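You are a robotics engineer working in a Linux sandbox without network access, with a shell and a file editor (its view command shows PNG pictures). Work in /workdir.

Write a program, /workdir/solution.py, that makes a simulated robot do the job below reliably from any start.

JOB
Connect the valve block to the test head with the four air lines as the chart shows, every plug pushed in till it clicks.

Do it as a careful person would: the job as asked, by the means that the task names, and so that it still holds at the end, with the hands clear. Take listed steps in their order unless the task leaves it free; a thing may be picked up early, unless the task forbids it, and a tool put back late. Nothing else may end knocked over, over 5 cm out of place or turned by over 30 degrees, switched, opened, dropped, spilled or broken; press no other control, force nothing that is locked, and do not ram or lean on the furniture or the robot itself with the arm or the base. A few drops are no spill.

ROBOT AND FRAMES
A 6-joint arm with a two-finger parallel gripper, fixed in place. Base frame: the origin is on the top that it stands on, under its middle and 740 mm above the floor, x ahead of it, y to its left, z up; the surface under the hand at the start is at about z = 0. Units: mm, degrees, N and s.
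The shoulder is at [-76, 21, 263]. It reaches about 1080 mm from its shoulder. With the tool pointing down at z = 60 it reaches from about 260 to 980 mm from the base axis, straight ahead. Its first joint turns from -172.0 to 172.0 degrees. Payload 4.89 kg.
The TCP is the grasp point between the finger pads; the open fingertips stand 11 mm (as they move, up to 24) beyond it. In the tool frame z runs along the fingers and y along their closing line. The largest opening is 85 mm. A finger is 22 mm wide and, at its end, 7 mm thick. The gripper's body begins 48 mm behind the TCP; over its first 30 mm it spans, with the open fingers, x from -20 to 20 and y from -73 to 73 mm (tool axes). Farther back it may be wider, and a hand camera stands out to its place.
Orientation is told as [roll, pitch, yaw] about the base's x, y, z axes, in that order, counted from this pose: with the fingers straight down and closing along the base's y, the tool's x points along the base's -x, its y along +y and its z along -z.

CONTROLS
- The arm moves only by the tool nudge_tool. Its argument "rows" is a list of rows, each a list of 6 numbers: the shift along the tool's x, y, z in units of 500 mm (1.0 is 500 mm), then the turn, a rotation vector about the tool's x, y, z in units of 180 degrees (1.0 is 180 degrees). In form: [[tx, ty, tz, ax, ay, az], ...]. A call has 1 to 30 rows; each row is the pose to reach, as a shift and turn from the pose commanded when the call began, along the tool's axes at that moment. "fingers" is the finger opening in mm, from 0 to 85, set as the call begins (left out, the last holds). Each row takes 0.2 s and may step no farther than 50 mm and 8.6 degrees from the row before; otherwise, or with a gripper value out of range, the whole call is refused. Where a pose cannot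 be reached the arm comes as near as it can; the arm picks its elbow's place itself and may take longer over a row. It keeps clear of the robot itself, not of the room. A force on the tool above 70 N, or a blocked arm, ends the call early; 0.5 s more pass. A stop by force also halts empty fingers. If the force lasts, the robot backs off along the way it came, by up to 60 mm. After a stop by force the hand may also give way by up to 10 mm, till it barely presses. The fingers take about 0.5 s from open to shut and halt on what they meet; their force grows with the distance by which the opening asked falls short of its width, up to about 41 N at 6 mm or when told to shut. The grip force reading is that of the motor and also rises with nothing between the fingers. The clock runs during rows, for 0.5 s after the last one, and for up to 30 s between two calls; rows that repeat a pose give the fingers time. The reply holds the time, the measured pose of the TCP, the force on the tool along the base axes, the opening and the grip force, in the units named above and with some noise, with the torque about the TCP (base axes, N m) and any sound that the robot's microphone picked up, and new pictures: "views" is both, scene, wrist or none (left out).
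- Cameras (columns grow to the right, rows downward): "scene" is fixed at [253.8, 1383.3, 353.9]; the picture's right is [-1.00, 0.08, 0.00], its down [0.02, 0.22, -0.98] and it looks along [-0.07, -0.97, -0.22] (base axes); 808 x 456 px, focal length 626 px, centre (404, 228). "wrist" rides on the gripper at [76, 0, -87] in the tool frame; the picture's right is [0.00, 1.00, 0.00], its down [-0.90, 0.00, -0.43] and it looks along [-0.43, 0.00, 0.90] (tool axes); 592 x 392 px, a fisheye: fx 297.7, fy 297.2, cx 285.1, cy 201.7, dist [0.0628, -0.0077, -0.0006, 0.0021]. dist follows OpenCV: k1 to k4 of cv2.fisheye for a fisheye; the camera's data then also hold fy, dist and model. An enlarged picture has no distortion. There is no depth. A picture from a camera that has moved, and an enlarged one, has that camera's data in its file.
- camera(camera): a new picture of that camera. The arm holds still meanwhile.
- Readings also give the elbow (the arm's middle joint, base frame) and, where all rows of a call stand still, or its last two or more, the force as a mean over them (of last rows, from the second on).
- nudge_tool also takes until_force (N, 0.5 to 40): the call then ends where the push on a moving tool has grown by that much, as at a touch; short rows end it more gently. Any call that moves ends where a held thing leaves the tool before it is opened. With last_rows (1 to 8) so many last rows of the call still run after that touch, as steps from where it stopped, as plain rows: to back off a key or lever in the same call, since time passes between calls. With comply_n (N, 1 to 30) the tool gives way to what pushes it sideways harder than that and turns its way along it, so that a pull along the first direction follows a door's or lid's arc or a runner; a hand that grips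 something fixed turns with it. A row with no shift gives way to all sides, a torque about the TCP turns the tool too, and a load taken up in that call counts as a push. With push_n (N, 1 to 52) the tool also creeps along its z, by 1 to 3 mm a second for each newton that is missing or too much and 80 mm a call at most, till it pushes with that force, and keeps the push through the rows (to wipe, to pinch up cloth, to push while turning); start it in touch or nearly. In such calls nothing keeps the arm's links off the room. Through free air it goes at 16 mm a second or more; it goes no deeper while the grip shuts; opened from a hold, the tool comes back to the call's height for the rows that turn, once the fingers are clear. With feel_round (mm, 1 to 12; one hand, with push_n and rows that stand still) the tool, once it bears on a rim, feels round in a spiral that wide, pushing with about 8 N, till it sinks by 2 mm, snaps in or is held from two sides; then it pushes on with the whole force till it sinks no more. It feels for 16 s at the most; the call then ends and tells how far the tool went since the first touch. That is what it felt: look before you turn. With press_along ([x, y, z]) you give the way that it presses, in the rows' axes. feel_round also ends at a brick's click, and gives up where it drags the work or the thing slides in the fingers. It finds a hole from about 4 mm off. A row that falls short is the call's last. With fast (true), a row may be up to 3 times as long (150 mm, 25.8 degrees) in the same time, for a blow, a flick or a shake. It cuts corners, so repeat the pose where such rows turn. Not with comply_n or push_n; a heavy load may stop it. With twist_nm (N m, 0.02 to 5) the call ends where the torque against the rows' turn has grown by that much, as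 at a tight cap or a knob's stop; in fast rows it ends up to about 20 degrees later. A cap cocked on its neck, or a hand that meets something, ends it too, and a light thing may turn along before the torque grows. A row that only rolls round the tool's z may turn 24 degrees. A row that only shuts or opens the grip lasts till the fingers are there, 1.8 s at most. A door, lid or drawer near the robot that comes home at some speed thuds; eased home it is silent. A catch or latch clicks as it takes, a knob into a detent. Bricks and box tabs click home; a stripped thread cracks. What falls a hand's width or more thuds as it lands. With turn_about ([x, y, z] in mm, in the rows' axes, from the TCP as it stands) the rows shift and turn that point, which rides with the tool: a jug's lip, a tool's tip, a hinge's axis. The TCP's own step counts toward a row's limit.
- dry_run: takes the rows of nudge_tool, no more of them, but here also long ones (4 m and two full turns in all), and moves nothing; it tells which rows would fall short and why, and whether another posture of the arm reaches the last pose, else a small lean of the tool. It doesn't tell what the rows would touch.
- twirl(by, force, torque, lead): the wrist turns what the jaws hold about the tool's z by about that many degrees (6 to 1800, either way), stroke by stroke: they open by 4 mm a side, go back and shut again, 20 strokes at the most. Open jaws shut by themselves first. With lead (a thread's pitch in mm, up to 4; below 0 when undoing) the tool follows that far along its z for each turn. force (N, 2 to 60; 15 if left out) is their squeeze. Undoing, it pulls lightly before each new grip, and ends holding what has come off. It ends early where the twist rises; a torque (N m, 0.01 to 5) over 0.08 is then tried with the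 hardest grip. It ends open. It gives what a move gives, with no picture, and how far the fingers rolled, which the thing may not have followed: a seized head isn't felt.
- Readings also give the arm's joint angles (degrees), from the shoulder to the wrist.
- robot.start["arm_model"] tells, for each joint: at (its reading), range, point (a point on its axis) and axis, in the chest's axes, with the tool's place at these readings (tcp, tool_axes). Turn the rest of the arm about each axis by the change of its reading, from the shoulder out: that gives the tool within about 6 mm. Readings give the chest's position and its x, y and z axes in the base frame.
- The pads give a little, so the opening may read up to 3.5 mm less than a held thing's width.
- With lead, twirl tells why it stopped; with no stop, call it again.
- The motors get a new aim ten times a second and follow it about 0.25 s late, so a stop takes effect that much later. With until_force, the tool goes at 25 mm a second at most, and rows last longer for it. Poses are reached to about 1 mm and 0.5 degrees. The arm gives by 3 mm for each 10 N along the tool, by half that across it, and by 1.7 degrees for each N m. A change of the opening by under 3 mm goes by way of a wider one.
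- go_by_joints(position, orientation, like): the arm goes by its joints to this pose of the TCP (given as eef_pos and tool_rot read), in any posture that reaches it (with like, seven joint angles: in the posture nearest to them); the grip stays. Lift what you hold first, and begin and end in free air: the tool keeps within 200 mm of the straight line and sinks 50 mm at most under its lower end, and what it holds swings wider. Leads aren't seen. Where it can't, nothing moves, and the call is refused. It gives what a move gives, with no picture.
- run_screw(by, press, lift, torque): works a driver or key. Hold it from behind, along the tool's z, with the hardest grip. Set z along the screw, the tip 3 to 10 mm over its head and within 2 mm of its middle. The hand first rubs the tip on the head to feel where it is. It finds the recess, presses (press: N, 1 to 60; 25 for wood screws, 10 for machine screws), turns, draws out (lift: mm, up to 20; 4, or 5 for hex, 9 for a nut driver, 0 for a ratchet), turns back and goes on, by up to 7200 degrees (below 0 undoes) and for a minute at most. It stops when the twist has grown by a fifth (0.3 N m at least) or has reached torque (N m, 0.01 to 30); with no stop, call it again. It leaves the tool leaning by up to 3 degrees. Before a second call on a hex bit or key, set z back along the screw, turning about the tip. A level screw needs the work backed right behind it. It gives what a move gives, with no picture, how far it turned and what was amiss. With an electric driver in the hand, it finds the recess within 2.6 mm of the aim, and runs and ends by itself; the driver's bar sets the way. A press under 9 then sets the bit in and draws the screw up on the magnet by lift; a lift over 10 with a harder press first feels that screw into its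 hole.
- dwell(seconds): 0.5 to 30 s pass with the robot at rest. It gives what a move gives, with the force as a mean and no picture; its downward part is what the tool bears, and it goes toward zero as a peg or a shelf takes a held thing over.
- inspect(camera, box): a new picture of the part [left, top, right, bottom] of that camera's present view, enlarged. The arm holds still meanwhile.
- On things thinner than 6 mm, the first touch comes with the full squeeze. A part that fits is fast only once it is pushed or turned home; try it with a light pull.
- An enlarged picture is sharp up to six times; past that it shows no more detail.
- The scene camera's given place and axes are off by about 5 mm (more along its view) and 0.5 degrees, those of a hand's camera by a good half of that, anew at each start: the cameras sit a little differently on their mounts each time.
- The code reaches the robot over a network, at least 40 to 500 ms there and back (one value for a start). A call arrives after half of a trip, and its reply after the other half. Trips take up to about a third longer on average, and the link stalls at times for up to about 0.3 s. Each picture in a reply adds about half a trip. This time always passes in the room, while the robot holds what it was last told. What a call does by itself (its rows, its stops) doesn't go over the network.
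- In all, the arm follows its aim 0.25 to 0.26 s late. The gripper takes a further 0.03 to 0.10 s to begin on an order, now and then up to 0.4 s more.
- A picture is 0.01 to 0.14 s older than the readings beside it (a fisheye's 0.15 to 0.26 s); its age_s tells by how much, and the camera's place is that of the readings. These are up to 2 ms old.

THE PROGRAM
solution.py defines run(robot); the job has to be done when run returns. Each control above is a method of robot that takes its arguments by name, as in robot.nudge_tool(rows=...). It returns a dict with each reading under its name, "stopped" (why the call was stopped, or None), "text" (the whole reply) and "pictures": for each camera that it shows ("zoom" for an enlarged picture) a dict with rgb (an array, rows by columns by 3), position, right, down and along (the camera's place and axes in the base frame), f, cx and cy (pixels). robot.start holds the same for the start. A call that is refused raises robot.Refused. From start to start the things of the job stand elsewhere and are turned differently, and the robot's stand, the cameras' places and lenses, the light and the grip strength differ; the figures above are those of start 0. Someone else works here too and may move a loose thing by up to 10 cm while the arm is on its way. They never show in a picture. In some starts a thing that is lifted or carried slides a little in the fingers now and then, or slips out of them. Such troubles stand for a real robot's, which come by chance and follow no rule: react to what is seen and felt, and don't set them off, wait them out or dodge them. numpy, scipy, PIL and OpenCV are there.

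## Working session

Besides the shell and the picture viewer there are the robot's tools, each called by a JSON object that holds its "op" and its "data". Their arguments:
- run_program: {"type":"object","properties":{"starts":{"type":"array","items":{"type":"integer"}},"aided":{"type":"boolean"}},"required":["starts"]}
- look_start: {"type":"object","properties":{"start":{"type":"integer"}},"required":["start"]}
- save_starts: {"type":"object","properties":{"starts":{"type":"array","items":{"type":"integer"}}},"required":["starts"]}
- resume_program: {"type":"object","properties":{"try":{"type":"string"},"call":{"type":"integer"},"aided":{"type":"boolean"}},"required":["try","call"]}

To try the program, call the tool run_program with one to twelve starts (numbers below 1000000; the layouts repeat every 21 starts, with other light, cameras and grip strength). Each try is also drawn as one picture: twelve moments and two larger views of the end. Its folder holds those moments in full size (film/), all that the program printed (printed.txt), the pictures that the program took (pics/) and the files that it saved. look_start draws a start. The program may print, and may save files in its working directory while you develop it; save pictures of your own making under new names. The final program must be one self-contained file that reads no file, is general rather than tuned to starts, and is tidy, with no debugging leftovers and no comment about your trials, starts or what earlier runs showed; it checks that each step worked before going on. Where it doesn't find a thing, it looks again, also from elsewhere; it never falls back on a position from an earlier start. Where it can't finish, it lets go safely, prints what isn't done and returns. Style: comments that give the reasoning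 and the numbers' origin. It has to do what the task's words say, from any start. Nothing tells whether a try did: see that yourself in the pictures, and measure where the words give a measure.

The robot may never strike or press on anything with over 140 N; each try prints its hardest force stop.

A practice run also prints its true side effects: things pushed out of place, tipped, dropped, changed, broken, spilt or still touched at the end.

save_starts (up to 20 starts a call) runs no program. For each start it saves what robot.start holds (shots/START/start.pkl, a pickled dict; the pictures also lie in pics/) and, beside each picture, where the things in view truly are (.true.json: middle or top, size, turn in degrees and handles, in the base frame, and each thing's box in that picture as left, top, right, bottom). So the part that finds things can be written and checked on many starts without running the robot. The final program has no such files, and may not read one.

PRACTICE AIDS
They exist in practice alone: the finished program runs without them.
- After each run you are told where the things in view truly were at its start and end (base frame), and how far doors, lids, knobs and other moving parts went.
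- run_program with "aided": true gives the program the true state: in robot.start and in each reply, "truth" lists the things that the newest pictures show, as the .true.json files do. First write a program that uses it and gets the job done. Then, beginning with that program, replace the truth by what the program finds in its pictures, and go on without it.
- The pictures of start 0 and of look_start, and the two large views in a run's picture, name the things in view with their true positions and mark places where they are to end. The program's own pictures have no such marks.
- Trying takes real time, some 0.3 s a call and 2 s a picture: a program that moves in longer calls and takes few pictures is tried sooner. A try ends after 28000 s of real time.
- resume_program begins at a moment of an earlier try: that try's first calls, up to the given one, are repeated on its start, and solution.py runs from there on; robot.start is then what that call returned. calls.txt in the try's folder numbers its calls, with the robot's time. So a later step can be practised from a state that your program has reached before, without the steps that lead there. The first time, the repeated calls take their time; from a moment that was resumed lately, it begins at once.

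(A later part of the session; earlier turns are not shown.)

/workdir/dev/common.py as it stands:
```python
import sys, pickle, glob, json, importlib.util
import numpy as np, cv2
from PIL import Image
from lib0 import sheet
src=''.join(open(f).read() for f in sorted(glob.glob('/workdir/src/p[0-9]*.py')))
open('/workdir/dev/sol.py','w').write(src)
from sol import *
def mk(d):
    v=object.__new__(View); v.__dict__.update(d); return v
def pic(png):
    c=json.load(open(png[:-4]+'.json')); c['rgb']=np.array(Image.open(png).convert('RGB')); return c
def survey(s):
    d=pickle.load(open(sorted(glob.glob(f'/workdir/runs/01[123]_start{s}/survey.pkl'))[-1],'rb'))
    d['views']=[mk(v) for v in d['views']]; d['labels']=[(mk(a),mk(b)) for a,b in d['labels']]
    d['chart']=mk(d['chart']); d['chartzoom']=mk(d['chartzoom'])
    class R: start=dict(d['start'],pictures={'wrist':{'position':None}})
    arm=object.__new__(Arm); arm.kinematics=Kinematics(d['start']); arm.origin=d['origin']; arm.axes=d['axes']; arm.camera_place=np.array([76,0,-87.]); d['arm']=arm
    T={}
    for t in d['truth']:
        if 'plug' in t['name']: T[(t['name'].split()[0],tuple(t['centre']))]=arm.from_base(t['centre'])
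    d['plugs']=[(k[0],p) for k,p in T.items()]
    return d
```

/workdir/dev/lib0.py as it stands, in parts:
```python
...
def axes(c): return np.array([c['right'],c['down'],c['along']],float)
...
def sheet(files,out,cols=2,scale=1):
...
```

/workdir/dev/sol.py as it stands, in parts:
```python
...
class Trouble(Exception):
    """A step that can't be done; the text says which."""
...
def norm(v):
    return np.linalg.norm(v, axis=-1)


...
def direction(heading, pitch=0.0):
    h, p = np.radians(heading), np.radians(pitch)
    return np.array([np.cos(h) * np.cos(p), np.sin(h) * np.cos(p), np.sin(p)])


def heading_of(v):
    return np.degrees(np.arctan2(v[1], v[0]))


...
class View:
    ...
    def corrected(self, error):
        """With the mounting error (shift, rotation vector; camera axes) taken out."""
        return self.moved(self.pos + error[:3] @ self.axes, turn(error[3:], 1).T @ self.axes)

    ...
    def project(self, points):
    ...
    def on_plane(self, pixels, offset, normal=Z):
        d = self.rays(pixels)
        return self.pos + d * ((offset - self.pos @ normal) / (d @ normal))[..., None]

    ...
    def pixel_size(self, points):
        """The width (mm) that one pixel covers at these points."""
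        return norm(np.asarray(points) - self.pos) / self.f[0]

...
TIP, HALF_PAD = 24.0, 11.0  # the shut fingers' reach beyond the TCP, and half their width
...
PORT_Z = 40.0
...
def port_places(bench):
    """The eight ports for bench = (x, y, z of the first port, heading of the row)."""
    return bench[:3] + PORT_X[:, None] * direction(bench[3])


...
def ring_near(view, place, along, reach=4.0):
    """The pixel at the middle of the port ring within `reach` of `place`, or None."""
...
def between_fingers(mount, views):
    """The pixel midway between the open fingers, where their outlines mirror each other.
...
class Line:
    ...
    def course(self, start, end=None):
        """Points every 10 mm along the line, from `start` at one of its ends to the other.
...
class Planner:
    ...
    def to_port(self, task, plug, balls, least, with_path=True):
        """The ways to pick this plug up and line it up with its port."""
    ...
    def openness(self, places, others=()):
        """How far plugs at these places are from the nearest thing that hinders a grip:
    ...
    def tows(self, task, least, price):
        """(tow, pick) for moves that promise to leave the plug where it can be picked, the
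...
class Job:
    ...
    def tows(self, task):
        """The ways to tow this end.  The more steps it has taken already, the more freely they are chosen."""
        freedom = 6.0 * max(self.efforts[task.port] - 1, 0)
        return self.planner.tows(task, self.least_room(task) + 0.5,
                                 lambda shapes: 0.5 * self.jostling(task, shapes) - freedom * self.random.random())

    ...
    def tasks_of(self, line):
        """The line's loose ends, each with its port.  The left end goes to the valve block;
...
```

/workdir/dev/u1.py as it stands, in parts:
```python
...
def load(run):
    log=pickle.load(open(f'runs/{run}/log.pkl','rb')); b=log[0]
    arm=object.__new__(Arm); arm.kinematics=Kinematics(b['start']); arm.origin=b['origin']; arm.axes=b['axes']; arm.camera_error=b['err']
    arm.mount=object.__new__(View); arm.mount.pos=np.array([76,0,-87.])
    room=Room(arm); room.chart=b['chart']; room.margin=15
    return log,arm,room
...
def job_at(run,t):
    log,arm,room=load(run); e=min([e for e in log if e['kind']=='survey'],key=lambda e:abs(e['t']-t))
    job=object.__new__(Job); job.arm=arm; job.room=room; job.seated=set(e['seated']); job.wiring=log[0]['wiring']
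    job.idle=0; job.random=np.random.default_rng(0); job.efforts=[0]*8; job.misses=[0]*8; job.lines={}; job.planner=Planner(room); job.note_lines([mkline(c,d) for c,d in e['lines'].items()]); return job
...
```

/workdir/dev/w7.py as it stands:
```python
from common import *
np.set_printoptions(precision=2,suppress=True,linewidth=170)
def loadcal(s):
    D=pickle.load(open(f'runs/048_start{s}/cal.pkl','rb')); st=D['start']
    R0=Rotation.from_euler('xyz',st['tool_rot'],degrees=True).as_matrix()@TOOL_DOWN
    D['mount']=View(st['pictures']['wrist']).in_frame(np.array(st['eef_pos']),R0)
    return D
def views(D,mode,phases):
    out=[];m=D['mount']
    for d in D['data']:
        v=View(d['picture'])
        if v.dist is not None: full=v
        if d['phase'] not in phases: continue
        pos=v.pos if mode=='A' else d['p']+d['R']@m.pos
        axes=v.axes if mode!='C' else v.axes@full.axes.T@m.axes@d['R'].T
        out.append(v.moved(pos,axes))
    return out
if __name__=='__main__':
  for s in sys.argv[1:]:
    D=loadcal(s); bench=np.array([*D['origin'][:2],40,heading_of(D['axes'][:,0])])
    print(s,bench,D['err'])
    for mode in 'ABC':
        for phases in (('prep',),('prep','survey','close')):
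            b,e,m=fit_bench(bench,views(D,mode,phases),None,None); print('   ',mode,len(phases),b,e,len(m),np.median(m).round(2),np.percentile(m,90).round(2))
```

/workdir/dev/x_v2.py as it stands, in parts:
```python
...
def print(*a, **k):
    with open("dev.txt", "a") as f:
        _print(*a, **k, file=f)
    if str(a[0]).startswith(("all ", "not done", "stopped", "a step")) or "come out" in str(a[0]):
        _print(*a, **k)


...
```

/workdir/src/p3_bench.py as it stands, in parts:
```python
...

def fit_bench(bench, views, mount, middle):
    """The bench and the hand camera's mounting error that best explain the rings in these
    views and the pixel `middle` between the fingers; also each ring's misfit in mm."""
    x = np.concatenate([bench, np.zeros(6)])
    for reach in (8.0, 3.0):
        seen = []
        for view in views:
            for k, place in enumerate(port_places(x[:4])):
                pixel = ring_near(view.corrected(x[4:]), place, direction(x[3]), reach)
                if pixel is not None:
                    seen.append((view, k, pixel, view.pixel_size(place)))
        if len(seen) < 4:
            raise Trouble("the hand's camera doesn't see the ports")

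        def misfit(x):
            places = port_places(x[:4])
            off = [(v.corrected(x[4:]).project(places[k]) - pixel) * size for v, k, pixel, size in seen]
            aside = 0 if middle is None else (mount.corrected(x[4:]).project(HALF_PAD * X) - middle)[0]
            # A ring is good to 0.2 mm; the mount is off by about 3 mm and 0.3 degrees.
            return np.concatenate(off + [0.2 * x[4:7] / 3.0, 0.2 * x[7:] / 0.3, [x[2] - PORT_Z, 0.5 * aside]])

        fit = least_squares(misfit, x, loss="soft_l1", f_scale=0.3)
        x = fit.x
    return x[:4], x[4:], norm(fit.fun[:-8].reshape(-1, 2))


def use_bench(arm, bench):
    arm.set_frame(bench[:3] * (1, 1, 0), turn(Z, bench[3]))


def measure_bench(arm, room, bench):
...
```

```bash
cd /workdir && cat > dev/w10.py <<'E'
from w7 import *
def rings(bench,e,views):
    seen=[]
    for j,view in enumerate(views):
        for k, place in enumerate(port_places(bench)):
            pixel = ring_near(view.corrected(e), place, direction(bench[3]), 3.0)
            if pixel is not None: seen.append((j, k, pixel, view.pixel_size(place)))
    return [(j,np.array([s[1] for s in seen if s[0]==j]),np.array([s[2] for s in seen if s[0]==j]),np.array([s[3] for s in seen if s[0]==j])) for j in sorted({s[0] for s in seen})]
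def fit2(bench,views,seen,mount,middle,wz,ws):
    n=len(views)*(ws>0)
    x = np.concatenate([bench, np.zeros(6+3*n)])
    def misfit(x):
        places = port_places(x[:4]); sh=x[10:].reshape(-1,3) if n else np.zeros((len(views),3))
        off = [((views[j].corrected(x[4:10]).project(places[k]+sh[j]) - pixel) * size[:,None]).ravel() for j, k, pixel, size in seen]
        aside = 0 if middle is None else (mount.corrected(x[4:10]).project(HALF_PAD * X) - middle)[0]
        return np.concatenate(off + [0.2 * x[4:7] / 3.0, 0.2 * x[7:10] / 0.3, [wz*(x[2] - PORT_Z), 0.5 * aside],ws*x[10:]])
    fit = least_squares(misfit, x, loss="soft_l1", f_scale=0.3); x=fit.x
    return x[:4],x[4:10]
def spread(vs,e0,e1):
    out=[]
    for v in vs:
        w=v.corrected(e0); g=w.on_plane(np.array([[150,120.],[430,120],[290,200]]),5.0)
        out.append(norm(v.corrected(e1).on_plane(w.project(g),5.0)-g).max())
    return np.mean(out).round(2)
tot={}
for s in sys.argv[1:]:
    D=loadcal(s); bench=np.array([*D['origin'][:2],40,heading_of(D['axes'][:,0])])
    V=views(D,'B',('prep',))[:-2]; V.pop(1); mid=between_fingers(D['mount'],[v for v in V if v.dist is not None])
    T=[v for v in views(D,'B',('survey',))]; A=views(D,'B',('prep','survey','close'))
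    b0,e0=fit2(bench,A,rings(bench,D['err'],A),D['mount'],mid,30,.4); print(s,b0,e0)
    flip=[v for v in T if (v.axes[1]@D['axes'][:,1])>0][:1]
    for name,W,wz,ws in (('now',V,1,0),('fixz',V,30,0),('fixz+flip',V+flip,30,0),('nuis.4',V,30,.4),('nuis.2',V,30,.2),('nuis.4+flip',V+flip,30,.4)):
        rng=np.random.default_rng(int(s)); seen=rings(bench,D['err'],W)
        b,e=fit2(bench,W,seen,D['mount'],mid,wz,ws); r=[]
        for i in range(6):
            W2=[]
            for v in W:
                if v.dist is not None: d=np.append(rng.normal(0,.5,3),rng.normal(0,.05,3))
                W2.append(v.corrected(d))
            bb,ee=fit2(bench,W2,seen,D['mount'],mid,wz,ws)
            r.append((spread(T,e0,ee),norm(port_places(bb)-port_places(b0)).max()))
        tot.setdefault(name,[]).append((spread(T,e0,e),norm(port_places(b)-port_places(b0)).max(),*np.mean(r,0)))
for k,v in tot.items(): print(k,np.mean(v,0),np.max(v,0))
E
python dev/w10.py 211 216 109 106 213 219
```

```text
211 [ 574.32  135.56   40.   -180.03] [ 1.24  1.97  1.13 -0.09  0.05 -0.37]
216 [ 285.78 -575.17   40.     90.06] [-0.79  1.02  3.04  0.13 -0.22  0.22]
109 [ 674.88  185.4    40.   -179.96] [ 1.05  3.03  0.75 -0.1   0.28 -0.04]
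106 [ 575.01  135.63   40.   -179.95] [ 1.66 -0.15  4.22 -0.   -0.01  0.11]
213 [ 396.26 -558.52   40.    134.98] [ -1.65   0.4  -11.     0.3    0.16   0.11]
219 [574.65 185.72  40.   180.  ] [ 0.07 -0.69  7.76  0.08  0.11  0.07]
now [0.94 0.71 2.31 2.17] [1.28 1.04 2.81 2.85]
fixz [0.78 0.57 1.52 1.43] [1.28 1.04 1.94 2.05]
fixz+flip [0.72 0.57 1.73 1.48] [1.18 1.01 1.94 1.82]
nuis.4 [0.38 0.4  0.89 0.89] [0.82 0.91 1.13 1.24]
nuis.2 [0.64 0.63 1.07 1.08] [1.21 1.34 1.43 1.57]
nuis.4+flip [0.34 0.32 0.9  0.84] [0.6  0.65 1.05 1.12]
```

```bash
cd /workdir && python - <<'E'
s=open('src/p3_bench.py').read()
a=s.index('def fit_bench'); b=s.index('def use_bench')
s=s[:a]+'''def fit_bench(bench, views, mount, middle):
    """The bench and the hand camera's mounting error that best explain the rings in these
    views and the pixel `middle` between the fingers; also each ring's misfit in mm."""

    def unpack(x):
        """The bench, the mounting error, and by how much each view's place is misread."""
        return np.insert(x[:3], 2, PORT_Z), x[3:9], x[9:].reshape(-1, 3)

    def misfit(x):
        bench, error, shifts = unpack(x)
        pixels = [view.corrected(error).project(port_places(bench) + shift) for view, shift in zip(views, shifts)]
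        off = [(pixels[j][k] - pixel) * size for j, k, pixel, size in seen]
        aside = 0 if middle is None else (mount.corrected(error).project(HALF_PAD * X) - middle)[0]
        # A ring is good to 0.2 mm and a view's place to 0.5; the mount is off by about 3 mm and 0.3 degrees.
        return np.concatenate(off + [0.2 * x[9:] / 0.5, 0.2 * error[:3] / 3.0, 0.2 * error[3:] / 0.3, [0.5 * aside]])

    x = np.concatenate([np.delete(bench, 2), np.zeros(6 + 3 * len(views))])
    for reach in (8.0, 3.0):
        (bench, error, _), seen = unpack(x), []
        for (j, view), (k, place) in itertools.product(enumerate(views), enumerate(port_places(bench))):
            pixel = ring_near(view.corrected(error), place, direction(bench[3]), reach)
            if pixel is not None:
                seen.append((j, k, pixel, view.pixel_size(place)))
        if len(seen) < 4:
            raise Trouble("the hand's camera doesn't see the ports")
        x = least_squares(misfit, x, loss="soft_l1", f_scale=0.3).x
    return *unpack(x)[:2], norm(misfit(x)[:2 * len(seen)].reshape(-1, 2))


'''+s[b:]
open('src/p3_bench.py','w').write(s)
E
cat > dev/w11.py <<'E'
from w7 import *
import time
for s in sys.argv[1:]:
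    D=loadcal(s); bench=np.array([*D['origin'][:2]+(2,-2),42,heading_of(D['axes'][:,0])+.5])
    V=views(D,'B',('prep',))[:-2]; V.pop(1); mid=between_fingers(D['mount'],[v for v in V if v.dist is not None])
    t=time.time(); b,e,m=fit_bench(bench,V,D['mount'],mid); print(s,b,e,len(m),(m<.6).sum(),np.median(m).round(2),round(time.time()-t,1))
E
python dev/w11.py 211 216 109 106 213 219
cat > dev/w1.py <<'E'
from u1 import *
np.set_printoptions(precision=0,suppress=True,linewidth=170)
job=job_at('047_start234',485)
ims=[]
for a,b in ((0,1),(1,2)):
    im=np.full((500,700,3),255,np.uint8)
    for c,l in job.lines.items():
        for p in l.points:
            if p[0]<200: cv2.circle(im,(int(3*(p[a]+(20 if a==0 else 200))),int(3*((10 if b==1 else 120)-p[b]))),3,dict(red=(230,0,0),yellow=(200,170,0),green=(0,150,0),blue=(0,60,255))[c],-1)
    ims.append(im)
sheet(ims,'dev/a.png',2)
E
python dev/w1.py
```

```text
211 [ 574.51  135.44   40.   -180.07] [ 1.33  1.96  1.2  -0.08  0.03 -0.34] 56 56 0.07 1.5
216 [ 286.36 -575.04   40.     90.14] [-1.11 -0.09  2.77 -0.04 -0.13  0.14] 49 47 0.11 1.6
109 [ 674.86  185.32   40.   -179.97] [ 0.99  3.14  0.83 -0.1   0.28 -0.04] 56 56 0.06 1.7
106 [ 574.81  135.36   40.   -179.94] [1.49 0.07 4.59 0.01 0.01 0.09] 56 53 0.09 1.7
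213 [ 396.41 -558.36   40.    135.15] [ -2.07   0.67 -10.78   0.33   0.3    0.01] 54 51 0.06 2.6
219 [574.52 185.66  40.   179.95] [ 0.13 -0.76  7.67  0.09  0.06  0.1 ] 53 53 0.05 2.1
```

View /workdir/dev/a.png

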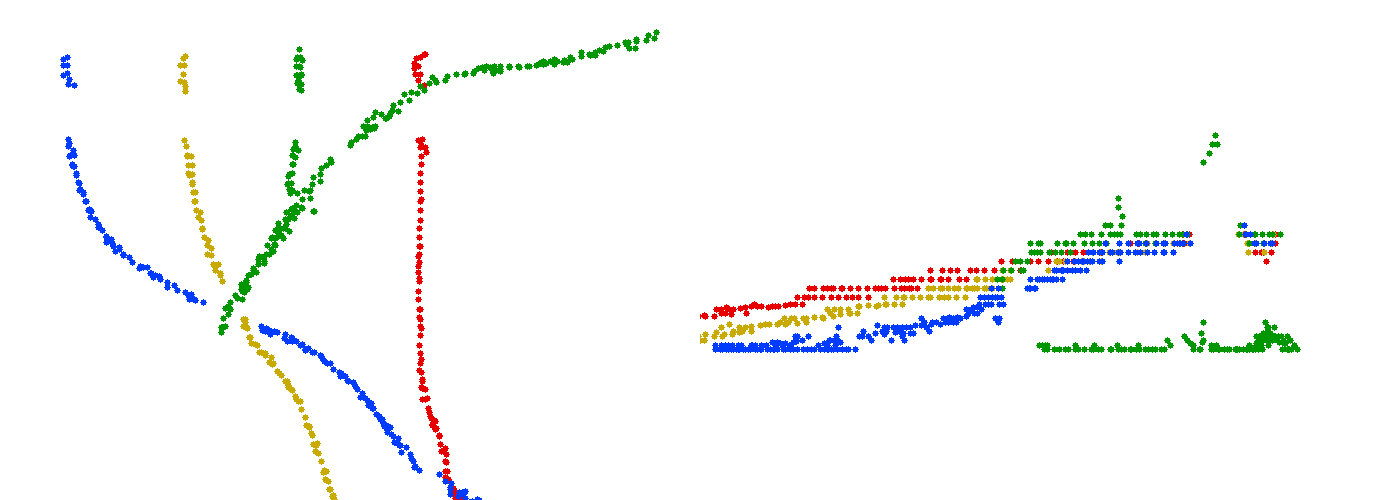

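```bash
cd /workdir && cat dev/q1.py | head -20; cat > dev/w12.py <<'E'
from u1 import *
from q1 import base,draw_tow,top
np.set_printoptions(precision=0,suppress=True,linewidth=170)
ims=[]
for f in sorted(glob.glob('runs/033*/log.pkl')+glob.glob('runs/036*/log.pkl')+glob.glob('runs/04[47]*/log.pkl')):
    run=f.split('/')[1]; log=pickle.load(open(f,'rb'))
    for i,e in enumerate(log):
        if e['kind']=='survey': S=e
        if e['kind']=='connect' and e.get('result'):
            other=sum(log[0]['wiring'][e['colour']])-e['port']
            if other in S['seated']: continue
            job=job_at(run,S['t']); T=[t for t in job.tasks_of(job.lines[e['colour']]) if t.port==other][0]
            free=T.plug is not None and any(job.planner.to_port(T,T.plug,np.zeros((0,4)),0,False))
            if free: continue
            later=sum(1 for x in log[i:] if x['kind']=='tow' and x['colour']==e['colour'])
            tw=next(job.tows(T),(None,))[0]
            print(run,int(run.split('start')[1])%21,round(S['t']),e['colour'],other,T.course[0],T.plug is not None,round(job.planner.openness(T.course[0])),'tows later',later,'|',None if tw is None else (tw.thing.middle,tw.shift[:2],int(tw.spin),round(tw.score),tw.partial,tw.after[0][:2]))
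E
python dev/w12.py | sed 's/array//g'
```

```text
from m2 import *
import sol
L=pickle.load(open('dev/lines.pkl','rb'))
def top(p): return (int((p[0]+440)*.44),int((130-p[1])*.44))
def base(room,lines):
    im=np.full((200,500,3),255,np.uint8); arm=room.arm
    for b in BLOCKS[[0,1]]: cv2.rectangle(im,top((b[0],b[2],0)),top((b[1],b[3],0)),(150,150,150))
    cv2.line(im,top((-430,-258)),top((700,-258)),(0,0,0)); cv2.line(im,top((-430,-258)),top((-430,130)),(0,0,0))
    j=arm.from_base(arm.kinematics.shoulder); cv2.circle(im,top(j),3,(0,0,0),-1); cv2.circle(im,top(j),int(260*.44),(220,220,220))
    for c,l in lines.items():
        for p in l.points: cv2.circle(im,top(p),0,RGB[c],-1)
        for p in l.plugs: cv2.line(im,top(p.middle-13*p.axis),top(p.middle+13*p.axis),RGB[c],4); cv2.line(im,top(p.middle),top(p.middle+26*p.axis),(0,0,0),1)
    im[-1]=0; im[:,-1]=0
    return im
def draw_tow(im,tow,c):
    cv2.arrowedLine(im,top(tow.thing.middle),top(tow.thing.middle+tow.shift),(0,0,0),1)
    cv2.polylines(im,[np.array([top(a) for a in tow.after])],False,(255,0,255),1); cv2.circle(im,top(tow.after[0]),4,RGB[c],1)
def mkjob(s):
    d=survey(s); arm=d['arm']; room=Room(arm); room.chart=(C[s][0],C[s][1],CHART_BOX); room.margin=15
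    job=object.__new__(Job); job.arm=arm; job.room=room; job.seated=set(); job.wiring={'red': (3, 5), 'green': (2, 7), 'yellow': (1, 4), 'blue': (0, 6)}
033_start34 13 388 green 7 [426. -60.   7.] True 15 tows later 0 | (([426., -60.,   7.]), ([  8., -44.]), 0, 38, False, ([ 433., -105.]))
033_start35 14 246 green 7 [451. -50.   7.] True 12 tows later 0 | (([451., -50.,   7.]), ([ 23., -39.]), -30, 35, False, ([474., -88.]))
033_start36 15 354 blue 6 [445. -11.   7.] True -98 tows later 1 | (([-71., -18.,   4.]), ([-235.,  -86.]), -60, -24, False, ([179., -71.]))
033_start37 16 340 green 7 [337. -67.   7.] True 16 tows later 0 | (([337., -67.,   7.]), ([ 23., -39.]), 0, 38, False, ([ 359., -107.]))
033_start39 18 336 blue 0 [-94.  -6.   7.] True 8 tows later 1 | (([-94.,  -6.,   7.]), ([-42., -15.]), 0, 38, False, ([-136.,  -22.]))
033_start39 18 468 yellow 4 [442. -38.   7.] True -35 tows later 0 | (([396., -56.,   7.]), ([-14., -79.]), 0, 34, False, ([ 429., -119.]))
033_start41 20 721 red 3 [-49. -32.   7.] True -8 tows later 1 | (([114., -85.,   4.]), ([ 23., -39.]), 30, 28, False, ([ -35., -115.]))
036_start17 17 610 green 7 [434. -58.   7.] True 14 tows later 0 | (([434., -58.,   7.]), ([ -8., -44.]), 0, 38, False, ([ 426., -103.]))
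036_start38 17 733 green 7 [433. -58.   7.] True 14 tows later 0 | (([433., -58.,   7.]), ([ -8., -44.]), 0, 38, False, ([ 425., -103.]))
036_start59 17 434 green 7 [434. -57.   7.] True 13 tows later 0 | (([434., -57.,   7.]), ([ -8., -44.]), 0, 38, False, ([ 427., -102.]))
036_start80 17 581 green 7 [433. -58.   7.] True 14 tows later 0 | (([433., -58.,   7.]), ([ -8., -44.]), 0, 38, False, ([ 426., -103.]))
044_start105 0 297 blue 6 [459.  33.   8.] True -144 tows later 4 | (([  63., -217.,    4.]), ([-301.,  109.]), -60, -19, False, ([ 220., -107.]))
044_start106 1 273 red 5 [522. -76.   7.] True -78 tows later 0 | (([434., -96.,   4.]), ([-14., -79.]), -30, 29, False, ([ 508., -198.]))
044_start109 4 624 green 2 [-70.  17.  10.] True -4 tows later 2 | (([ 147., -165.,    4.]), ([-180.,    0.]), 0, 5, False, ([-202.,   47.]))
044_start114 9 399 blue 6 [435. -13.   7.] True -76 tows later 8 | (([-68., -17.,   4.]), ([-235.,  -86.]), -30, -70, False, ([184., -69.]))
044_start114 9 578 green 7 [403. -61.   7.] True -19 tows later 4 | (([ -10., -120.,    8.]), ([-61.,  51.]), -30, -43, True, ([347., -72.]))
044_start120 15 382 blue 6 [445. -11.   7.] True -98 tows later 1 | (([-67., -18.,   4.]), ([-235.,  -86.]), -60, -24, False, ([179., -71.]))
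044_start150 3 64 yellow 4 [ 515. -204.    7.] True -164 tows later 2 | (([ 421., -203.,    4.]), ([-80.,   0.]), 0, -11, False, ([ 436., -203.]))
044_start150 3 555 green 7 [461.  -4.   4.] False -60 tows later 3 | (([-40., -28.,   4.]), ([ -63., -108.]), -60, -63, True, ([366., -22.]))
047_start210 0 299 blue 6 [456.  33.   7.] True -144 tows later 3 | (([  61., -219.,    4.]), ([-301.,  109.]), -60, -18, False, ([ 218., -107.]))
047_start213 3 42 yellow 4 [ 515. -204.    7.] True -164 tows later 3 | (([ 422., -203.,    4.]), ([-80.,   0.]), 0, -10, False, ([ 435., -203.]))
047_start213 3 453 green 7 [450.  -5.   7.] True -51 tows later 2 | (([-38., -28.,   4.]), ([ -90., -156.]), -30, -62, True, ([330., -29.]))
047_start216 6 615 green 2 [-69.   7.   7.] True -6 tows later 1 | (([ 65., -98.,   4.]), ([0., 0.]), 60, 27, False, ([-104.,  -86.]))
047_start219 9 299 blue 6 [435. -13.   7.] True -76 tows later 0 | (([-71., -16.,   4.]), ([-96., -80.]), -60, -94, True, ([293., -48.]))
047_start227 17 429 green 7 [434. -58.   7.] True 14 tows later 0 | (([434., -58.,   7.]), ([ -8., -44.]), 0, 38, False, ([ 426., -103.]))
047_start234 3 46 yellow 4 [ 516. -204.    7.] True -165 tows later 1 | (([ -34., -203.,    7.]), ([-192.,  161.]), -30, -8, False, ([ 303., -197.]))
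047_start234 3 442 green 7 [450.  -7.   7.] True -53 tows later 0 | (([-39., -28.,   4.]), ([ -63., -108.]), -60, -63, True, ([355., -25.]))
047_start240 9 261 blue 6 [435. -14.   7.] True -76 tows later 1 | (([-67., -17.,   4.]), ([-235.,  -86.]), -30, -39, False, ([185., -66.]))
047_start248 17 493 green 7 [434. -58.   7.] True 15 tows later 0 | (([434., -58.,   7.]), ([ -8., -44.]), 0, 38, False, ([ 426., -104.]))
```

```bash
cd /workdir && ls && wc -l src/*.py && cat dev/build.sh && cat dev/x_v2.py && ls runs | tail -5
```

```text
bak
dev
pics
runs
shots
solution.py
src
start0
   415 src/p1_base.py
   153 src/p2_room.py
   233 src/p3_bench.py
   106 src/p4_chart.py
   310 src/p5_lines.py
   407 src/p6_grips.py
   429 src/p7_job.py
  2053 total
cd /workdir; cat src/p*.py dev/x_v2.py > solution.py; python -c "import ast;ast.parse(open('solution.py').read())"; date


import pickle, time
LOG = []
_Job = dict(vars(Job))
_take = Arm.take


def P(v):
    return "(" + " ".join(f"{a:.0f}" for a in v) + ")"


def take(self, reply):
    _take(self, reply)
    for key in reply:
        if "leant" in key:
            print("     !!! t", round(reply["t"]), key, P(self.p), P(hand_angles(self.R)))
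    self.calls = getattr(self, "calls", 0) + 1
    if getattr(self, "verbose", None) is not None:
        self.verbose.append((self.p, self.R, self.force, self.gap, reply.get("heard"), self.stopped))
    elif reply.get("heard") or self.stopped:
        print("     t", round(reply["t"]), "heard", reply.get("heard"), "stop", str(self.stopped)[:60], "F", P(self.force), "at", P(self.p), "gap", self.gap)


Arm.take = take


def survey(self):
    _Job["survey"](self)
    LOG.append(dict(kind="survey", t=self.arm.reply["t"], seated=set(self.seated), lines={c: (l.points, [(p.middle, p.axis) for p in l.plugs]) for c, l in self.lines.items()}))
    pickle.dump(LOG, open("log.pkl", "wb"))


def connect(self, task):
    LOG.append(dict(kind="connect", colour=task.line.colour, port=task.port, course=task.course))
    t = self.arm.reply["t"]
    r = _Job["connect"](self, task)
    LOG[-1]["result"] = r
    if r is not None or self.arm.reply["t"] > t:
        print(f"  t{t:.0f} connect", task.line.colour, task.port, P(task.plug.middle), round(heading_of(task.plug.axis)), "->", r)
    return r


def tow(self, task):
    t = self.arm.reply["t"]
    r = _Job["tow"](self, task)
    print(f"  t{t:.0f} tow", task.line.colour, task.port, P(task.course[0]), "seen" if task.plug else "unseen", "->", r)
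    return r


def dev_tow(self, task, tow):
    LOG.append(dict(kind="tow", colour=task.line.colour, course=task.course, at=tow.thing.middle, shift=tow.shift, spin=tow.spin, after=tow.after, tied=task.tied))
    print("     by", P(tow.thing.middle), "w", tow.width, "shift", P(tow.shift[:2]), tow.spin, "lift", round(tow.lift), "score", round(tow.score), tow.sure)


def grip(self, picks, width):
    seen = []
    def each():
        for p in picks:
            seen.append(p)
            yield p
    r = _Job["grip"](self, each(), width)
    if not r:
        print("     at", P(self.arm.p), end="")
        print("     grip ->", r, len(seen), [(round(hand_angles(p.grip[1])[1]), round(p.room, 1), p.opening) for p in seen[-1:]])
    self.last_pick = r
    return r


def holds(self, width):
    r = _Job["holds"](self, width)
    if not r:
        print("     gap", self.arm.gap, "for", width)
    return r


def look_closely(self, *a):
    r = _Job["look_closely"](self, *a)
    if r is None:
        print("     close look failed", a[0], P(a[1].middle), "t", round(self.arm.reply["t"]))
    return r


def tip_in_hand(self, colour, plug, port):
    r = _Job["tip_in_hand"](self, colour, plug, port)
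    self.slip = None if r is None else (self.arm.R @ (r - plug.middle - STEM_END * plug.axis)).round(1)[1:].tolist()
    if r is None:
        print("     no plug seen in hand t", round(self.arm.reply["t"]))
    return r


def push_in(self, port, tip, R):
    arm = self.arm
    arm.verbose = []
    r = _Job["push_in"](self, port, tip, R)
    log, arm.verbose = arm.verbose, None
    out = [f"[{' '.join(f'{a:.1f}' for a in p + Rr @ tip - PORTS[port])} F{-F[1]:.0f}{' ' + str(h) if h else ''}]" for p, Rr, F, g, h, st in log if (p + Rr @ tip)[1] > -2 or st or h]
    print("     lean", round(hand_angles(self.last_pick.grip[1])[1]), "room", round(self.last_pick.room, 1), "slip", self.slip, *out)
    return r


def tasks(self):
    r = _Job["tasks"](self)
    LOG.append(dict(kind="costs", costs=[(t.line.colour, t.port, round(c)) for c, t in self.dev_costs]))
    return r


for f in (tasks, survey, connect, tow, dev_tow, grip, holds, look_closely, tip_in_hand, push_in):
    setattr(Job, f.__name__, f)
MOST_STEPS = 40
_print = print


def print(*a, **k):
    with open("dev.txt", "a") as f:
        _print(*a, **k, file=f)
    if str(a[0]).startswith(("all ", "not done", "stopped", "a step")) or "come out" in str(a[0]):
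        _print(*a, **k)


_run = run


def run(robot):
    _prepare = Job.prepare
    def prepare(self):
        _prepare(self)
        print("bench", self.arm.origin.round(1), heading_of(self.arm.axes[:, 0]).round(2), self.arm.camera_error.round(2), {c[0]: tuple(map(int, p)) for c, p in self.wiring.items()})
        LOG.append(dict(kind="bench", origin=self.arm.origin, axes=self.arm.axes, err=self.arm.camera_error, chart=self.room.chart, wiring=self.wiring, start={k: v for k, v in robot.start.items() if k != "pictures"}))
    Job.prepare = prepare
    try:
        _run(robot)
    finally:
        pickle.dump(LOG, open("log.pkl", "wb"))
048_start109
048_start211
048_start213
048_start216
048_start219
```

```bash
cd /workdir && cat src/p7_job.py
```

```text
# ---------------------------------------------------------------- the job

PORT_NAMES = ([f"valve port {k}" for k in range(1, 5)]
              + [f"the head's {place} port" for place in ("first", "second", "third", "fourth")])
# Camera places and aims that show the bench in front of the blocks and behind them,
# and others for a line that those don't show.
SURVEY = (((-40, -250, 380), (-40, -100, 0)), ((150, 20, 400), (150, -10, 0)), ((340, -250, 380), (340, -100, 0)))
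FARTHER = (((400, -420, 330), (480, -200, 0)), ((100, -400, 330), (100, -250, 0)),
           ((-200, -300, 330), (-280, -150, 0)), ((200, 170, 380), (200, 170, 0)))
# A port draws in a stem that is up to 1.6 mm off.  The fingers centre a plug sideways,
# so after a miss its height is the first thing to doubt.  Offsets (x, z) to try:
SEARCH = ((0, 0), (0, -2.2), (0, 2.2), (-2.2, 0), (2.2, 0), (0, -4.4), (0, 4.4),
          (-2, -2.2), (2, -2.2), (-2, 2.2), (2, 2.2))
MOST_STEPS = 60


class Job:
    def __init__(self, robot):
        self.arm = Arm(robot)
        self.room = Room(self.arm)
        self.planner = None
        self.wiring = {}  # colour: (valve port, head port)
        self.seated = set()  # ports whose plug has clicked and is still home
        self.lines = {}
        self.efforts = [0] * 8  # steps taken for each port
        self.misses = [0] * 8  # failed grips and pushes since its line was last moved
        self.idle = 0  # rounds in a row in which nothing could be gripped
        self.random = np.random.default_rng(0)

    def prepare(self):
        self.arm.unfold()
        labels = measure_bench(self.arm, self.room, find_bench(self.arm, self.room))
        self.wiring = read_chart(self.arm, self.room, labels)
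        self.planner = Planner(self.room)

    # ---- looking

    def sight(self, places, target, headings):
        view = self.room.look_from(places, target, headings)
        return [] if view is None else [Sight(view, self.room, self.arm.pose, 85)]

    def sights_of(self, target, headings):
        """Two views from near by, far enough apart to tell heights."""
        sights, ahead, side = [], direction(headings[0]), direction(headings[0] + 90)
        side = side * np.sign((self.arm.p - target) @ side + 1e-6)
        for sign in (1, -1):
            places = [target + height * (Z + sign * across * side - back * ahead) for height in (190, 260, 340)
                      for across, back in ((0.3, 0.15), (0.05, 0.15), (0.55, 0.15), (0.3, 0.6), (-0.2, 0.6))]
            for earlier in sights:
                places = [p for p in places if norm(unit(p - target) - unit(earlier.view.pos - target)) > 0.33]
            sights += self.sight(places, target, headings)
        return sights

    def ends(self, line):
        """The line's known ends as (place, plug): those that are plugged in first, with no
        plug, then the loose plugs.  Failing these, the farthest point of its hose."""
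        homes = [at_depth(port, HOME).middle for port in self.wiring[line.colour] if port in self.seated]
        plugs = [plug for plug in line.plugs if all(norm(plug.middle - home) > 20 for home in homes)]
        ends = [(home, None) for home in homes] + [(plug.middle, plug) for plug in plugs]
        return ends or [(line.points[norm(line.points - line.points.mean(0)).argmax()], None)]

    def survey(self):
        """Find all lines.  Where a plug is missing, look at the place where its hose ends."""
        sights = []
        for stations in (SURVEY[::1 if self.arm.p[0] < 150 else -1], FARTHER):
            for place, target in stations:
                place = place + self.random.uniform(-20, 20, 3)  # what one survey misses, the next may see
                sights += self.sight(self.room.around(place), target, (90, 270))
            self.note_lines([Line(sights, colour, self.room) for colour in COLOURS])
            if len(self.lines) == 4:
                break
        for colour, line in list(self.lines.items()):
            ends = self.ends(line)
            if len(ends) == 1:
                end = line.course(ends[0][0])[-2]
                more = self.sights_of(np.append(end[:2], max(end[2], 0)), (90, 270, 180, 0))
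                self.note_lines([Line(sights + more, colour, self.room)])

    def note_lines(self, lines):
        """A whole line has some 400 points; other colours that blend where they cross make up to 100."""
        self.lines.update({line.colour: line for line in lines})
        self.lines = {colour: line for colour, line in self.lines.items() if len(line.points) > 100}
        self.room.lines = {colour: line.balls() for colour, line in self.lines.items()}

    def look_closely(self, colour, thing, width, balls, heading):
        """A plug or a piece of hose measured from near by, and what lies round it; None if
        it isn't there any more."""
        sights = self.sights_of(thing.middle, (heading, heading + 40, heading - 40))
        if len(sights) < 2:
            return None
        close = {c: Line(sights, c, self.room, near=thing.middle) for c in COLOURS}
        if width == PLUG_WIDTH:
            found = next((plug for plug in close[colour].plugs if norm(plug.middle - thing.middle) < 15), None)
        else:
            line = close.pop(colour)
            still_there = np.any(norm(line.points - thing.middle) < 4)
            found = line.piece(thing.middle) or (thing if still_there else None)
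        if found is None:
            return None
        if width == HOSE_WIDTH:
            found.axis *= np.sign(found.axis @ thing.axis)
        # Two views can't tell the height of a hose that runs the way the camera has moved,
        # so what seems to be in the air counts only if the survey showed it too.
        near = np.concatenate([line.balls(but=found) for line in close.values()])
        near = near[(near[:, 2] < 15) | (cKDTree(balls[:, :3]).query(near[:, :3])[0] < 6)]
        # What the survey showed still counts, less its error of about 2 mm.
        return found, np.concatenate([balls - (0, 0, 0, 2), near])

    def check_ports(self):
        """Look at the plugs that have clicked, and strike off any that are no longer home."""
        self.arm.heard.clear()
        for block in (range(4), range(4, 8)):
            doubtful = self.seated.intersection(block)
            for headings in ((90, 60, 120), (140, 40, 180)):
                sights = self.sights_of(PORTS[block].mean(0) - 30 * Y, headings) if doubtful else []
                for colour, ports in self.wiring.items():
                    for port in doubtful.intersection(ports):
                        home = at_depth(port, HOME)
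                        plug = fit_plug(sights, colour, home.middle, home.axis)
                        seen = plug is not None and plug.misfit < 0.3
                        empty = any(ring_near(sight.view, PORTS[port], X) is not None for sight in sights)
                        # Pictures tell a plug's depth to about a mm; one that is loose stands 3 mm out or more.
                        if home.middle[1] - plug.middle[1] > 3 if seen else empty:
                            print(f"the {colour} plug has come out of {PORT_NAMES[port]}")
                            self.seated.remove(port)
                        if seen or empty:
                            doubtful.remove(port)

    # ---- choosing

    def balls_round(self, task):
        return np.concatenate([self.room.balls(but=task.line.colour), task.line.balls(but=task.plug)])

    def least_room(self, task):
        """Fingers that brush a hose push it aside.  After a miss they are given more room,
        and when nothing else can be done, less."""
        return -0.5 + 1.5 * min(self.misses[task.port], 2) - 2.0 * self.idle

    def rough_pick(self, task):
        """A pick that looks possible in the survey's pictures, or None."""
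        if task.plug is None or self.misses[task.port] >= 3:
            return None
        picks = self.planner.to_port(task, task.plug, self.balls_round(task), self.least_room(task) - 1, False)
        return next(picks, None)

    def loose_lines(self, but):
        return [line for colour, line in self.lines.items()
                if line is not but and not self.seated.issuperset(self.wiring[colour])]

    def jostling(self, task, shapes):
        """How much the other loose lines are upset if this one takes these shapes in turn."""
        harm = 0.0
        for other in self.loose_lines(but=task.line):
            # A line that lies in front is pushed toward the edge, unless this one rides over it.
            lying = other.points[other.points[:, 2] < 12]
            before, after = (front_of(points, lying[:, 0]) for points in (task.course, shapes))
            pushed = (lying[:, 1] < before + 3) & (before < np.inf) & (after - HOSE_WIDTH < lying[:, 1])
            push = 0.2 * (lying[pushed, 1] - after[pushed]) + 2 * np.maximum(TABLE_FRONT + 90 - after[pushed], 0)
            harm += push.max(initial=0) * (0.2 if task.line.lies_on(other) else 1)
            # A line that lies on this one is dragged along.
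            under = [norm(shapes[0] - place).argmin() for place in other.lies_on(task.line)]
            harm += 0.3 * norm(shapes[:, under] - shapes[0, under]).max(initial=0)
            # A plug under a hose can't be gripped.
            harm += sum(20 for plug in other.plugs if plug.middle[2] < 25 and norm(shapes[-1] - plug.middle).min() < 30)
        return harm

    def tows(self, task):
        """The ways to tow this end.  The more steps it has taken already, the more freely they are chosen."""
        freedom = 6.0 * max(self.efforts[task.port] - 1, 0)
        return self.planner.tows(task, self.least_room(task) + 0.5,
                                 lambda shapes: 0.5 * self.jostling(task, shapes) - freedom * self.random.random())

    def harm(self, task):
        """What doing this task and then the line's other end would make harder, in the units of `cost`."""
        shapes, harm = task.outcome(), 0.0
        if not task.tied:
            # A hose that is pushed along bows out, and the other end has to be gripped next.
            room = min(task.course[:, 1].min(), TABLE_FRONT + 50)
            harm += 4 * max(room - shapes[..., 1].min(), 0)
            course = ndimage.zoom(shapes[-1, ::-1], (56 / 15, 1), order=1)
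            harm += 0.8 * (40 - self.planner.openness(course[:1], self.room.balls(but=task.line.colour))[0])
            second = Task(task.line, sum(self.wiring[task.line.colour]) - task.port, None, course, True)
            shapes = np.concatenate([shapes, second.outcome()[:, ::-1]])
        return harm + self.jostling(task, shapes)

    def tasks_of(self, line):
        """The line's loose ends, each with its port.  The left end goes to the valve block;
        of a line that is bent to a U, the end that is on the left once the U faces the ports."""
        ports = [port for port in self.wiring[line.colour] if port not in self.seated]
        ends = self.ends(line)[:2]
        course = line.course(*(place for place, _ in ends))
        sides = [(ends[1][1] if len(ends) == 2 else None, course[::-1]), (ends[0][1], course)][:len(ports)]
        sides.sort(key=lambda side: (coil(side[1]) < 0, 2 * side[1][0, 0] - side[1][5, 0]))
        return [Task(line, port, *side, len(ports) == 1) for port, side in zip(ports, sides)]

    def cost(self, task):
        """The lower, the sooner.  A plug that needs a tow first costs about 50 more.

        A line that is plugged in at both ends makes a U that reaches to the table's front
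        edge and pushes loose lines off it.  So the lines are taken from the front to the
        back, each at both ends before the next, unless that does more harm.  Before that,
        plugs are brought out of places where they would be shut in, upper lines first.
        Most urgent is a line that could fall, by sliding or by springing open."""
        if task.slipping():
            cost = -500
        elif task.shut_in():
            under = any(other.lies_on(task.line) for other in self.loose_lines(but=task.line))
            cost = -400 if task.wound() else -190 if under else -240
        else:
            cost = self.harm(task) + 0.3 * np.median(task.course[:, 1]) - 40 * task.tied
        near_edge = np.clip(TABLE_FRONT + 70 - task.course[:, 1].min(), 0, 60)
        return cost - 1.5 * near_edge + 30 * self.efforts[task.port]

    def tasks(self):
        """What could be done next, the cheapest first."""
        tasks = [(self.cost(task), task) for line in self.lines.values() for task in self.tasks_of(line)]
        # A tow adds to the cost, the more the poorer it is.  It takes long to plan,
        # so that is done only for tasks that could still come first.
        priced = []
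        for cost, task in sorted(tasks, key=lambda pair: pair[0]):
            if self.rough_pick(task) is None:
                cost += 40
                if all(cost < other for other, _ in priced):
                    cost += 2 * max(20 - next((tow.score for tow, _ in self.tows(task)), -100), 0)
            priced.append((cost, task))
        self.dev_costs = priced  # DEV
        return [task for _, task in sorted(priced, key=lambda pair: pair[0])]

    # ---- handling

    def grip(self, picks, width):
        """Grip by the first of these picks that the arm can get to.  Returns the pick; False
        if the fingers don't get hold of a thing this wide; None if the arm gets to none."""
        arm = self.arm
        for pick in picks:
            way = self.room.way_to(backed_off(pick.pose, 35), pick.opening)
            if way is None or not arm.robot_allows(way + [pick.pose] + pick.path):
                continue
            if arm.follow(way, fingers=pick.opening) and arm.go(*backed_off(pick.pose, 17)):
                if arm.feel([pick.pose], 5, 5.0) and norm(arm.p - pick.pose[0]) > 2:  # off, with nothing in the way
                    arm.feel([pick.pose], 5, 5.0)
                if norm(arm.p - pick.pose[0]) < 2.5:
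                    arm.go(fingers=0, hold=2)
                    if self.holds(width):
                        return pick
            self.let_go(pick.opening)
            return False
        return None

    def holds(self, width):
        return width - 3.5 < self.arm.gap < width + 1.5

    def let_go(self, opening=RELEASE):
        self.arm.go(fingers=max(opening, self.arm.gap), hold=2)
        self.arm.go(*backed_off(self.arm.pose, 45))

    def tip_in_hand(self, colour, plug, port):
        """The place of the held plug's tip in the tool's axes, from a picture of it in front
        of its port; `plug` tells how it was gripped.  None if no plug of this colour is there."""
        arm = self.arm
        view = arm.look()
        held = Plug(arm.p + arm.R @ plug.middle, arm.R @ plug.axis)
        pixels = view.project([held.middle - 25 * Y, PORTS[port], held.middle + 12 * X, held.middle - 12 * X])
        seen = slip_seen(arm.view(arm.zoom("wrist", arm.picture, pixels, 12, 100)), colour, held)
        if seen is None:
            return None
        # The shaded edge reads 0.9 mm short, give or take 0.6.  A plug slides along its
        # axis (some 4 mm) more readily than it sits too high or low (1.5 mm).
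        slip, across = seen[0] + 0.9, seen[1]
        share = across * (0, 4.0 ** 2, 1.5 ** 2)
        return plug.middle + STEM_END * plug.axis + (abs(slip) > 1.5) * slip * share / (share @ across) @ arm.R

    def push_in(self, port, tip, R):
        """Push the held plug into its port; True once it has clicked.  `tip` is its tip in
        the tool's axes, R the hand's orientation."""
        arm = self.arm

        def place(depth):
            return PORTS[port] + aside + depth * Y - R @ tip

        def depth():
            return (arm.p + arm.R @ tip)[1]

        def push(force):
            """The arm gives by about 3 mm, so it aims that much beyond home."""
            arm.go(place(HOME + 4), R, step=1.0, until_force=force, hold=2)

        def clicked():
            return any("snap" in sound for sound in arm.heard[heard:])

        aside, heard = np.zeros(3), len(arm.heard)
        arm.go(place(-9), R)
        for x, z in SEARCH:
            aside = x * X + z * Z
            if not (arm.go(place(-3), R, step=10.0) and self.holds(PLUG_WIDTH)):
                break
            # The latch takes 9 to 13 N; over 20 N the plug slides in the fingers.
            for force in (13, 20, 20):
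                before = depth()
                push(force)
                if clicked():
                    return True
                if depth() < 2 or (force == 20 and depth() < before + 1.5):
                    break
            # Nearly home but no click: it is held askew, or has slid back so that the fingers
            # meet the block first.  A new grip farther back mends both.
            if depth() > 7:
                arm.go(arm.p - 1.0 * Y, R)
                arm.go(fingers=PLUG_WIDTH + 5, hold=2)
                arm.go(arm.p - 5 * Y, R)
                arm.go(fingers=0, hold=2)
                if self.holds(PLUG_WIDTH) and not clicked():
                    push(20)
                if clicked():
                    return True
                break
            arm.go(place(-5), R, step=5.0)
        arm.go(place(LINED_UP), R, step=10.0)
        return False

    def connect(self, task):
        """Pick the plug up and push it in; None if it turns out that it can't be gripped."""
        arm, colour, port = self.arm, task.line.colour, task.port
        pick = self.rough_pick(task)
        if pick is None:
            return None
        seen = self.look_closely(colour, task.plug, PLUG_WIDTH, self.balls_round(task), hand_angles(pick.pose[1])[0])
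        pick = seen and self.grip(self.planner.to_port(task, *seen, self.least_room(task)), PLUG_WIDTH)
        if not pick:
            return None if seen and pick is None else False
        # The fingers centre the plug between them.
        plug = Plug((seen[0].middle - arm.p) @ arm.R * (1, 0, 1), unit(seen[0].axis @ arm.R * (1, 0, 1)))
        if arm.follow(pick.path, step=20.0):
            tip = self.tip_in_hand(colour, plug, port)
            if tip is not None and self.push_in(port, tip, pick.path[-1][1]):
                self.seated.add(port)
                print(f"the {colour} plug has clicked into {PORT_NAMES[port]}")
            elif self.holds(PLUG_WIDTH):  # let go here, the hose would spring away
                arm.follow(pick.path[::-1] + [raised(pick.pose, 10)], step=20.0)
        self.let_go()
        return port in self.seated

    def tow(self, task):
        """Bring a plug into the open; None if no way is found."""
        colour, least, tried = task.line.colour, self.least_room(task), []
        for tow, pick in self.tows(task):
            if len(tried) >= 3:
                break
            if any(tow.thing is thing for thing in tried) or not any(self.planner.to_drop(tow, [pick], colour)):
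                continue
            tried.append(tow.thing)
            seen = self.look_closely(colour, tow.thing, tow.width, tow.balls, hand_angles(pick.pose[1])[0])
            if seen is None:
                continue
            self.dev_tow(task, tow)  # DEV
            tow = dataclasses.replace(tow, thing=seen[0], balls=seen[1])
            pick = self.grip(self.planner.to_drop(tow, self.planner.tow_picks(tow, least), colour), tow.width)
            if pick:
                # Seated plugs come out at 9 N, so the tow ends where the hose snags.
                if not self.arm.feel(pick.path, 9, 20.0) and self.holds(tow.width):
                    self.arm.feel([raised(pick.pose, 12)], 9, 20.0)
                self.let_go(pick.opening)
                print(f"the {colour} line has been moved to free its plug")
            if pick is not None:
                return bool(pick)
        return None

    def step(self):
        """Look, and work on the most pressing task that can be worked on; False if there is none."""
        self.survey()
        if any(len(self.ends(line)) > 2 for line in self.lines.values()):
            self.check_ports()
        for task in self.tasks():
            done = self.connect(task)
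            if done is None:
                done = self.tow(task)
                if done:
                    self.misses[task.port] = 0
            self.efforts[task.port] += 1
            self.misses[task.port] += done is False
            if done is not None:
                return True
        return False

    def work(self):
        for _ in range(MOST_STEPS):
            # A plug that comes out pops.
            if len(self.seated) == 8 or any("pop" in sound for sound in self.arm.heard):
                self.check_ports()
            if len(self.seated) == 8:
                return
            try:
                self.idle = 0 if self.step() else self.idle + 1
            except (self.arm.robot.Refused, ValueError, IndexError) as error:  # or pictures that make no sense
                print(f"a step has been given up: {error}")
                self.withdraw()
                self.idle += 1
            if self.idle >= 5:
                raise Trouble("no plug is left that can be seen and gripped")
        raise Trouble("too many steps have failed")

    def withdraw(self):
        """Let go of whatever is held, and leave the hand high over the bench."""
        if self.arm.gap < RELEASE:
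            self.let_go()
        if self.arm.p[2] < 150:
            self.arm.go(self.arm.p + (150 - self.arm.p[2]) * Z)

    def report(self):
        if not self.wiring:
            print("not done: no line is connected")
        for colour, ports in self.wiring.items():
            for port in set(ports) - self.seated:
                print(f"not done: the {colour} line isn't in {PORT_NAMES[port]}")
        if len(self.seated) == 8:
            print("all four lines are connected as the chart shows")


def run(robot):
    job = Job(robot)
    try:
        job.prepare()
        job.work()
    except (Trouble, robot.Refused) as trouble:
        print(f"stopped: {trouble}")
    job.withdraw()
    job.report()
```

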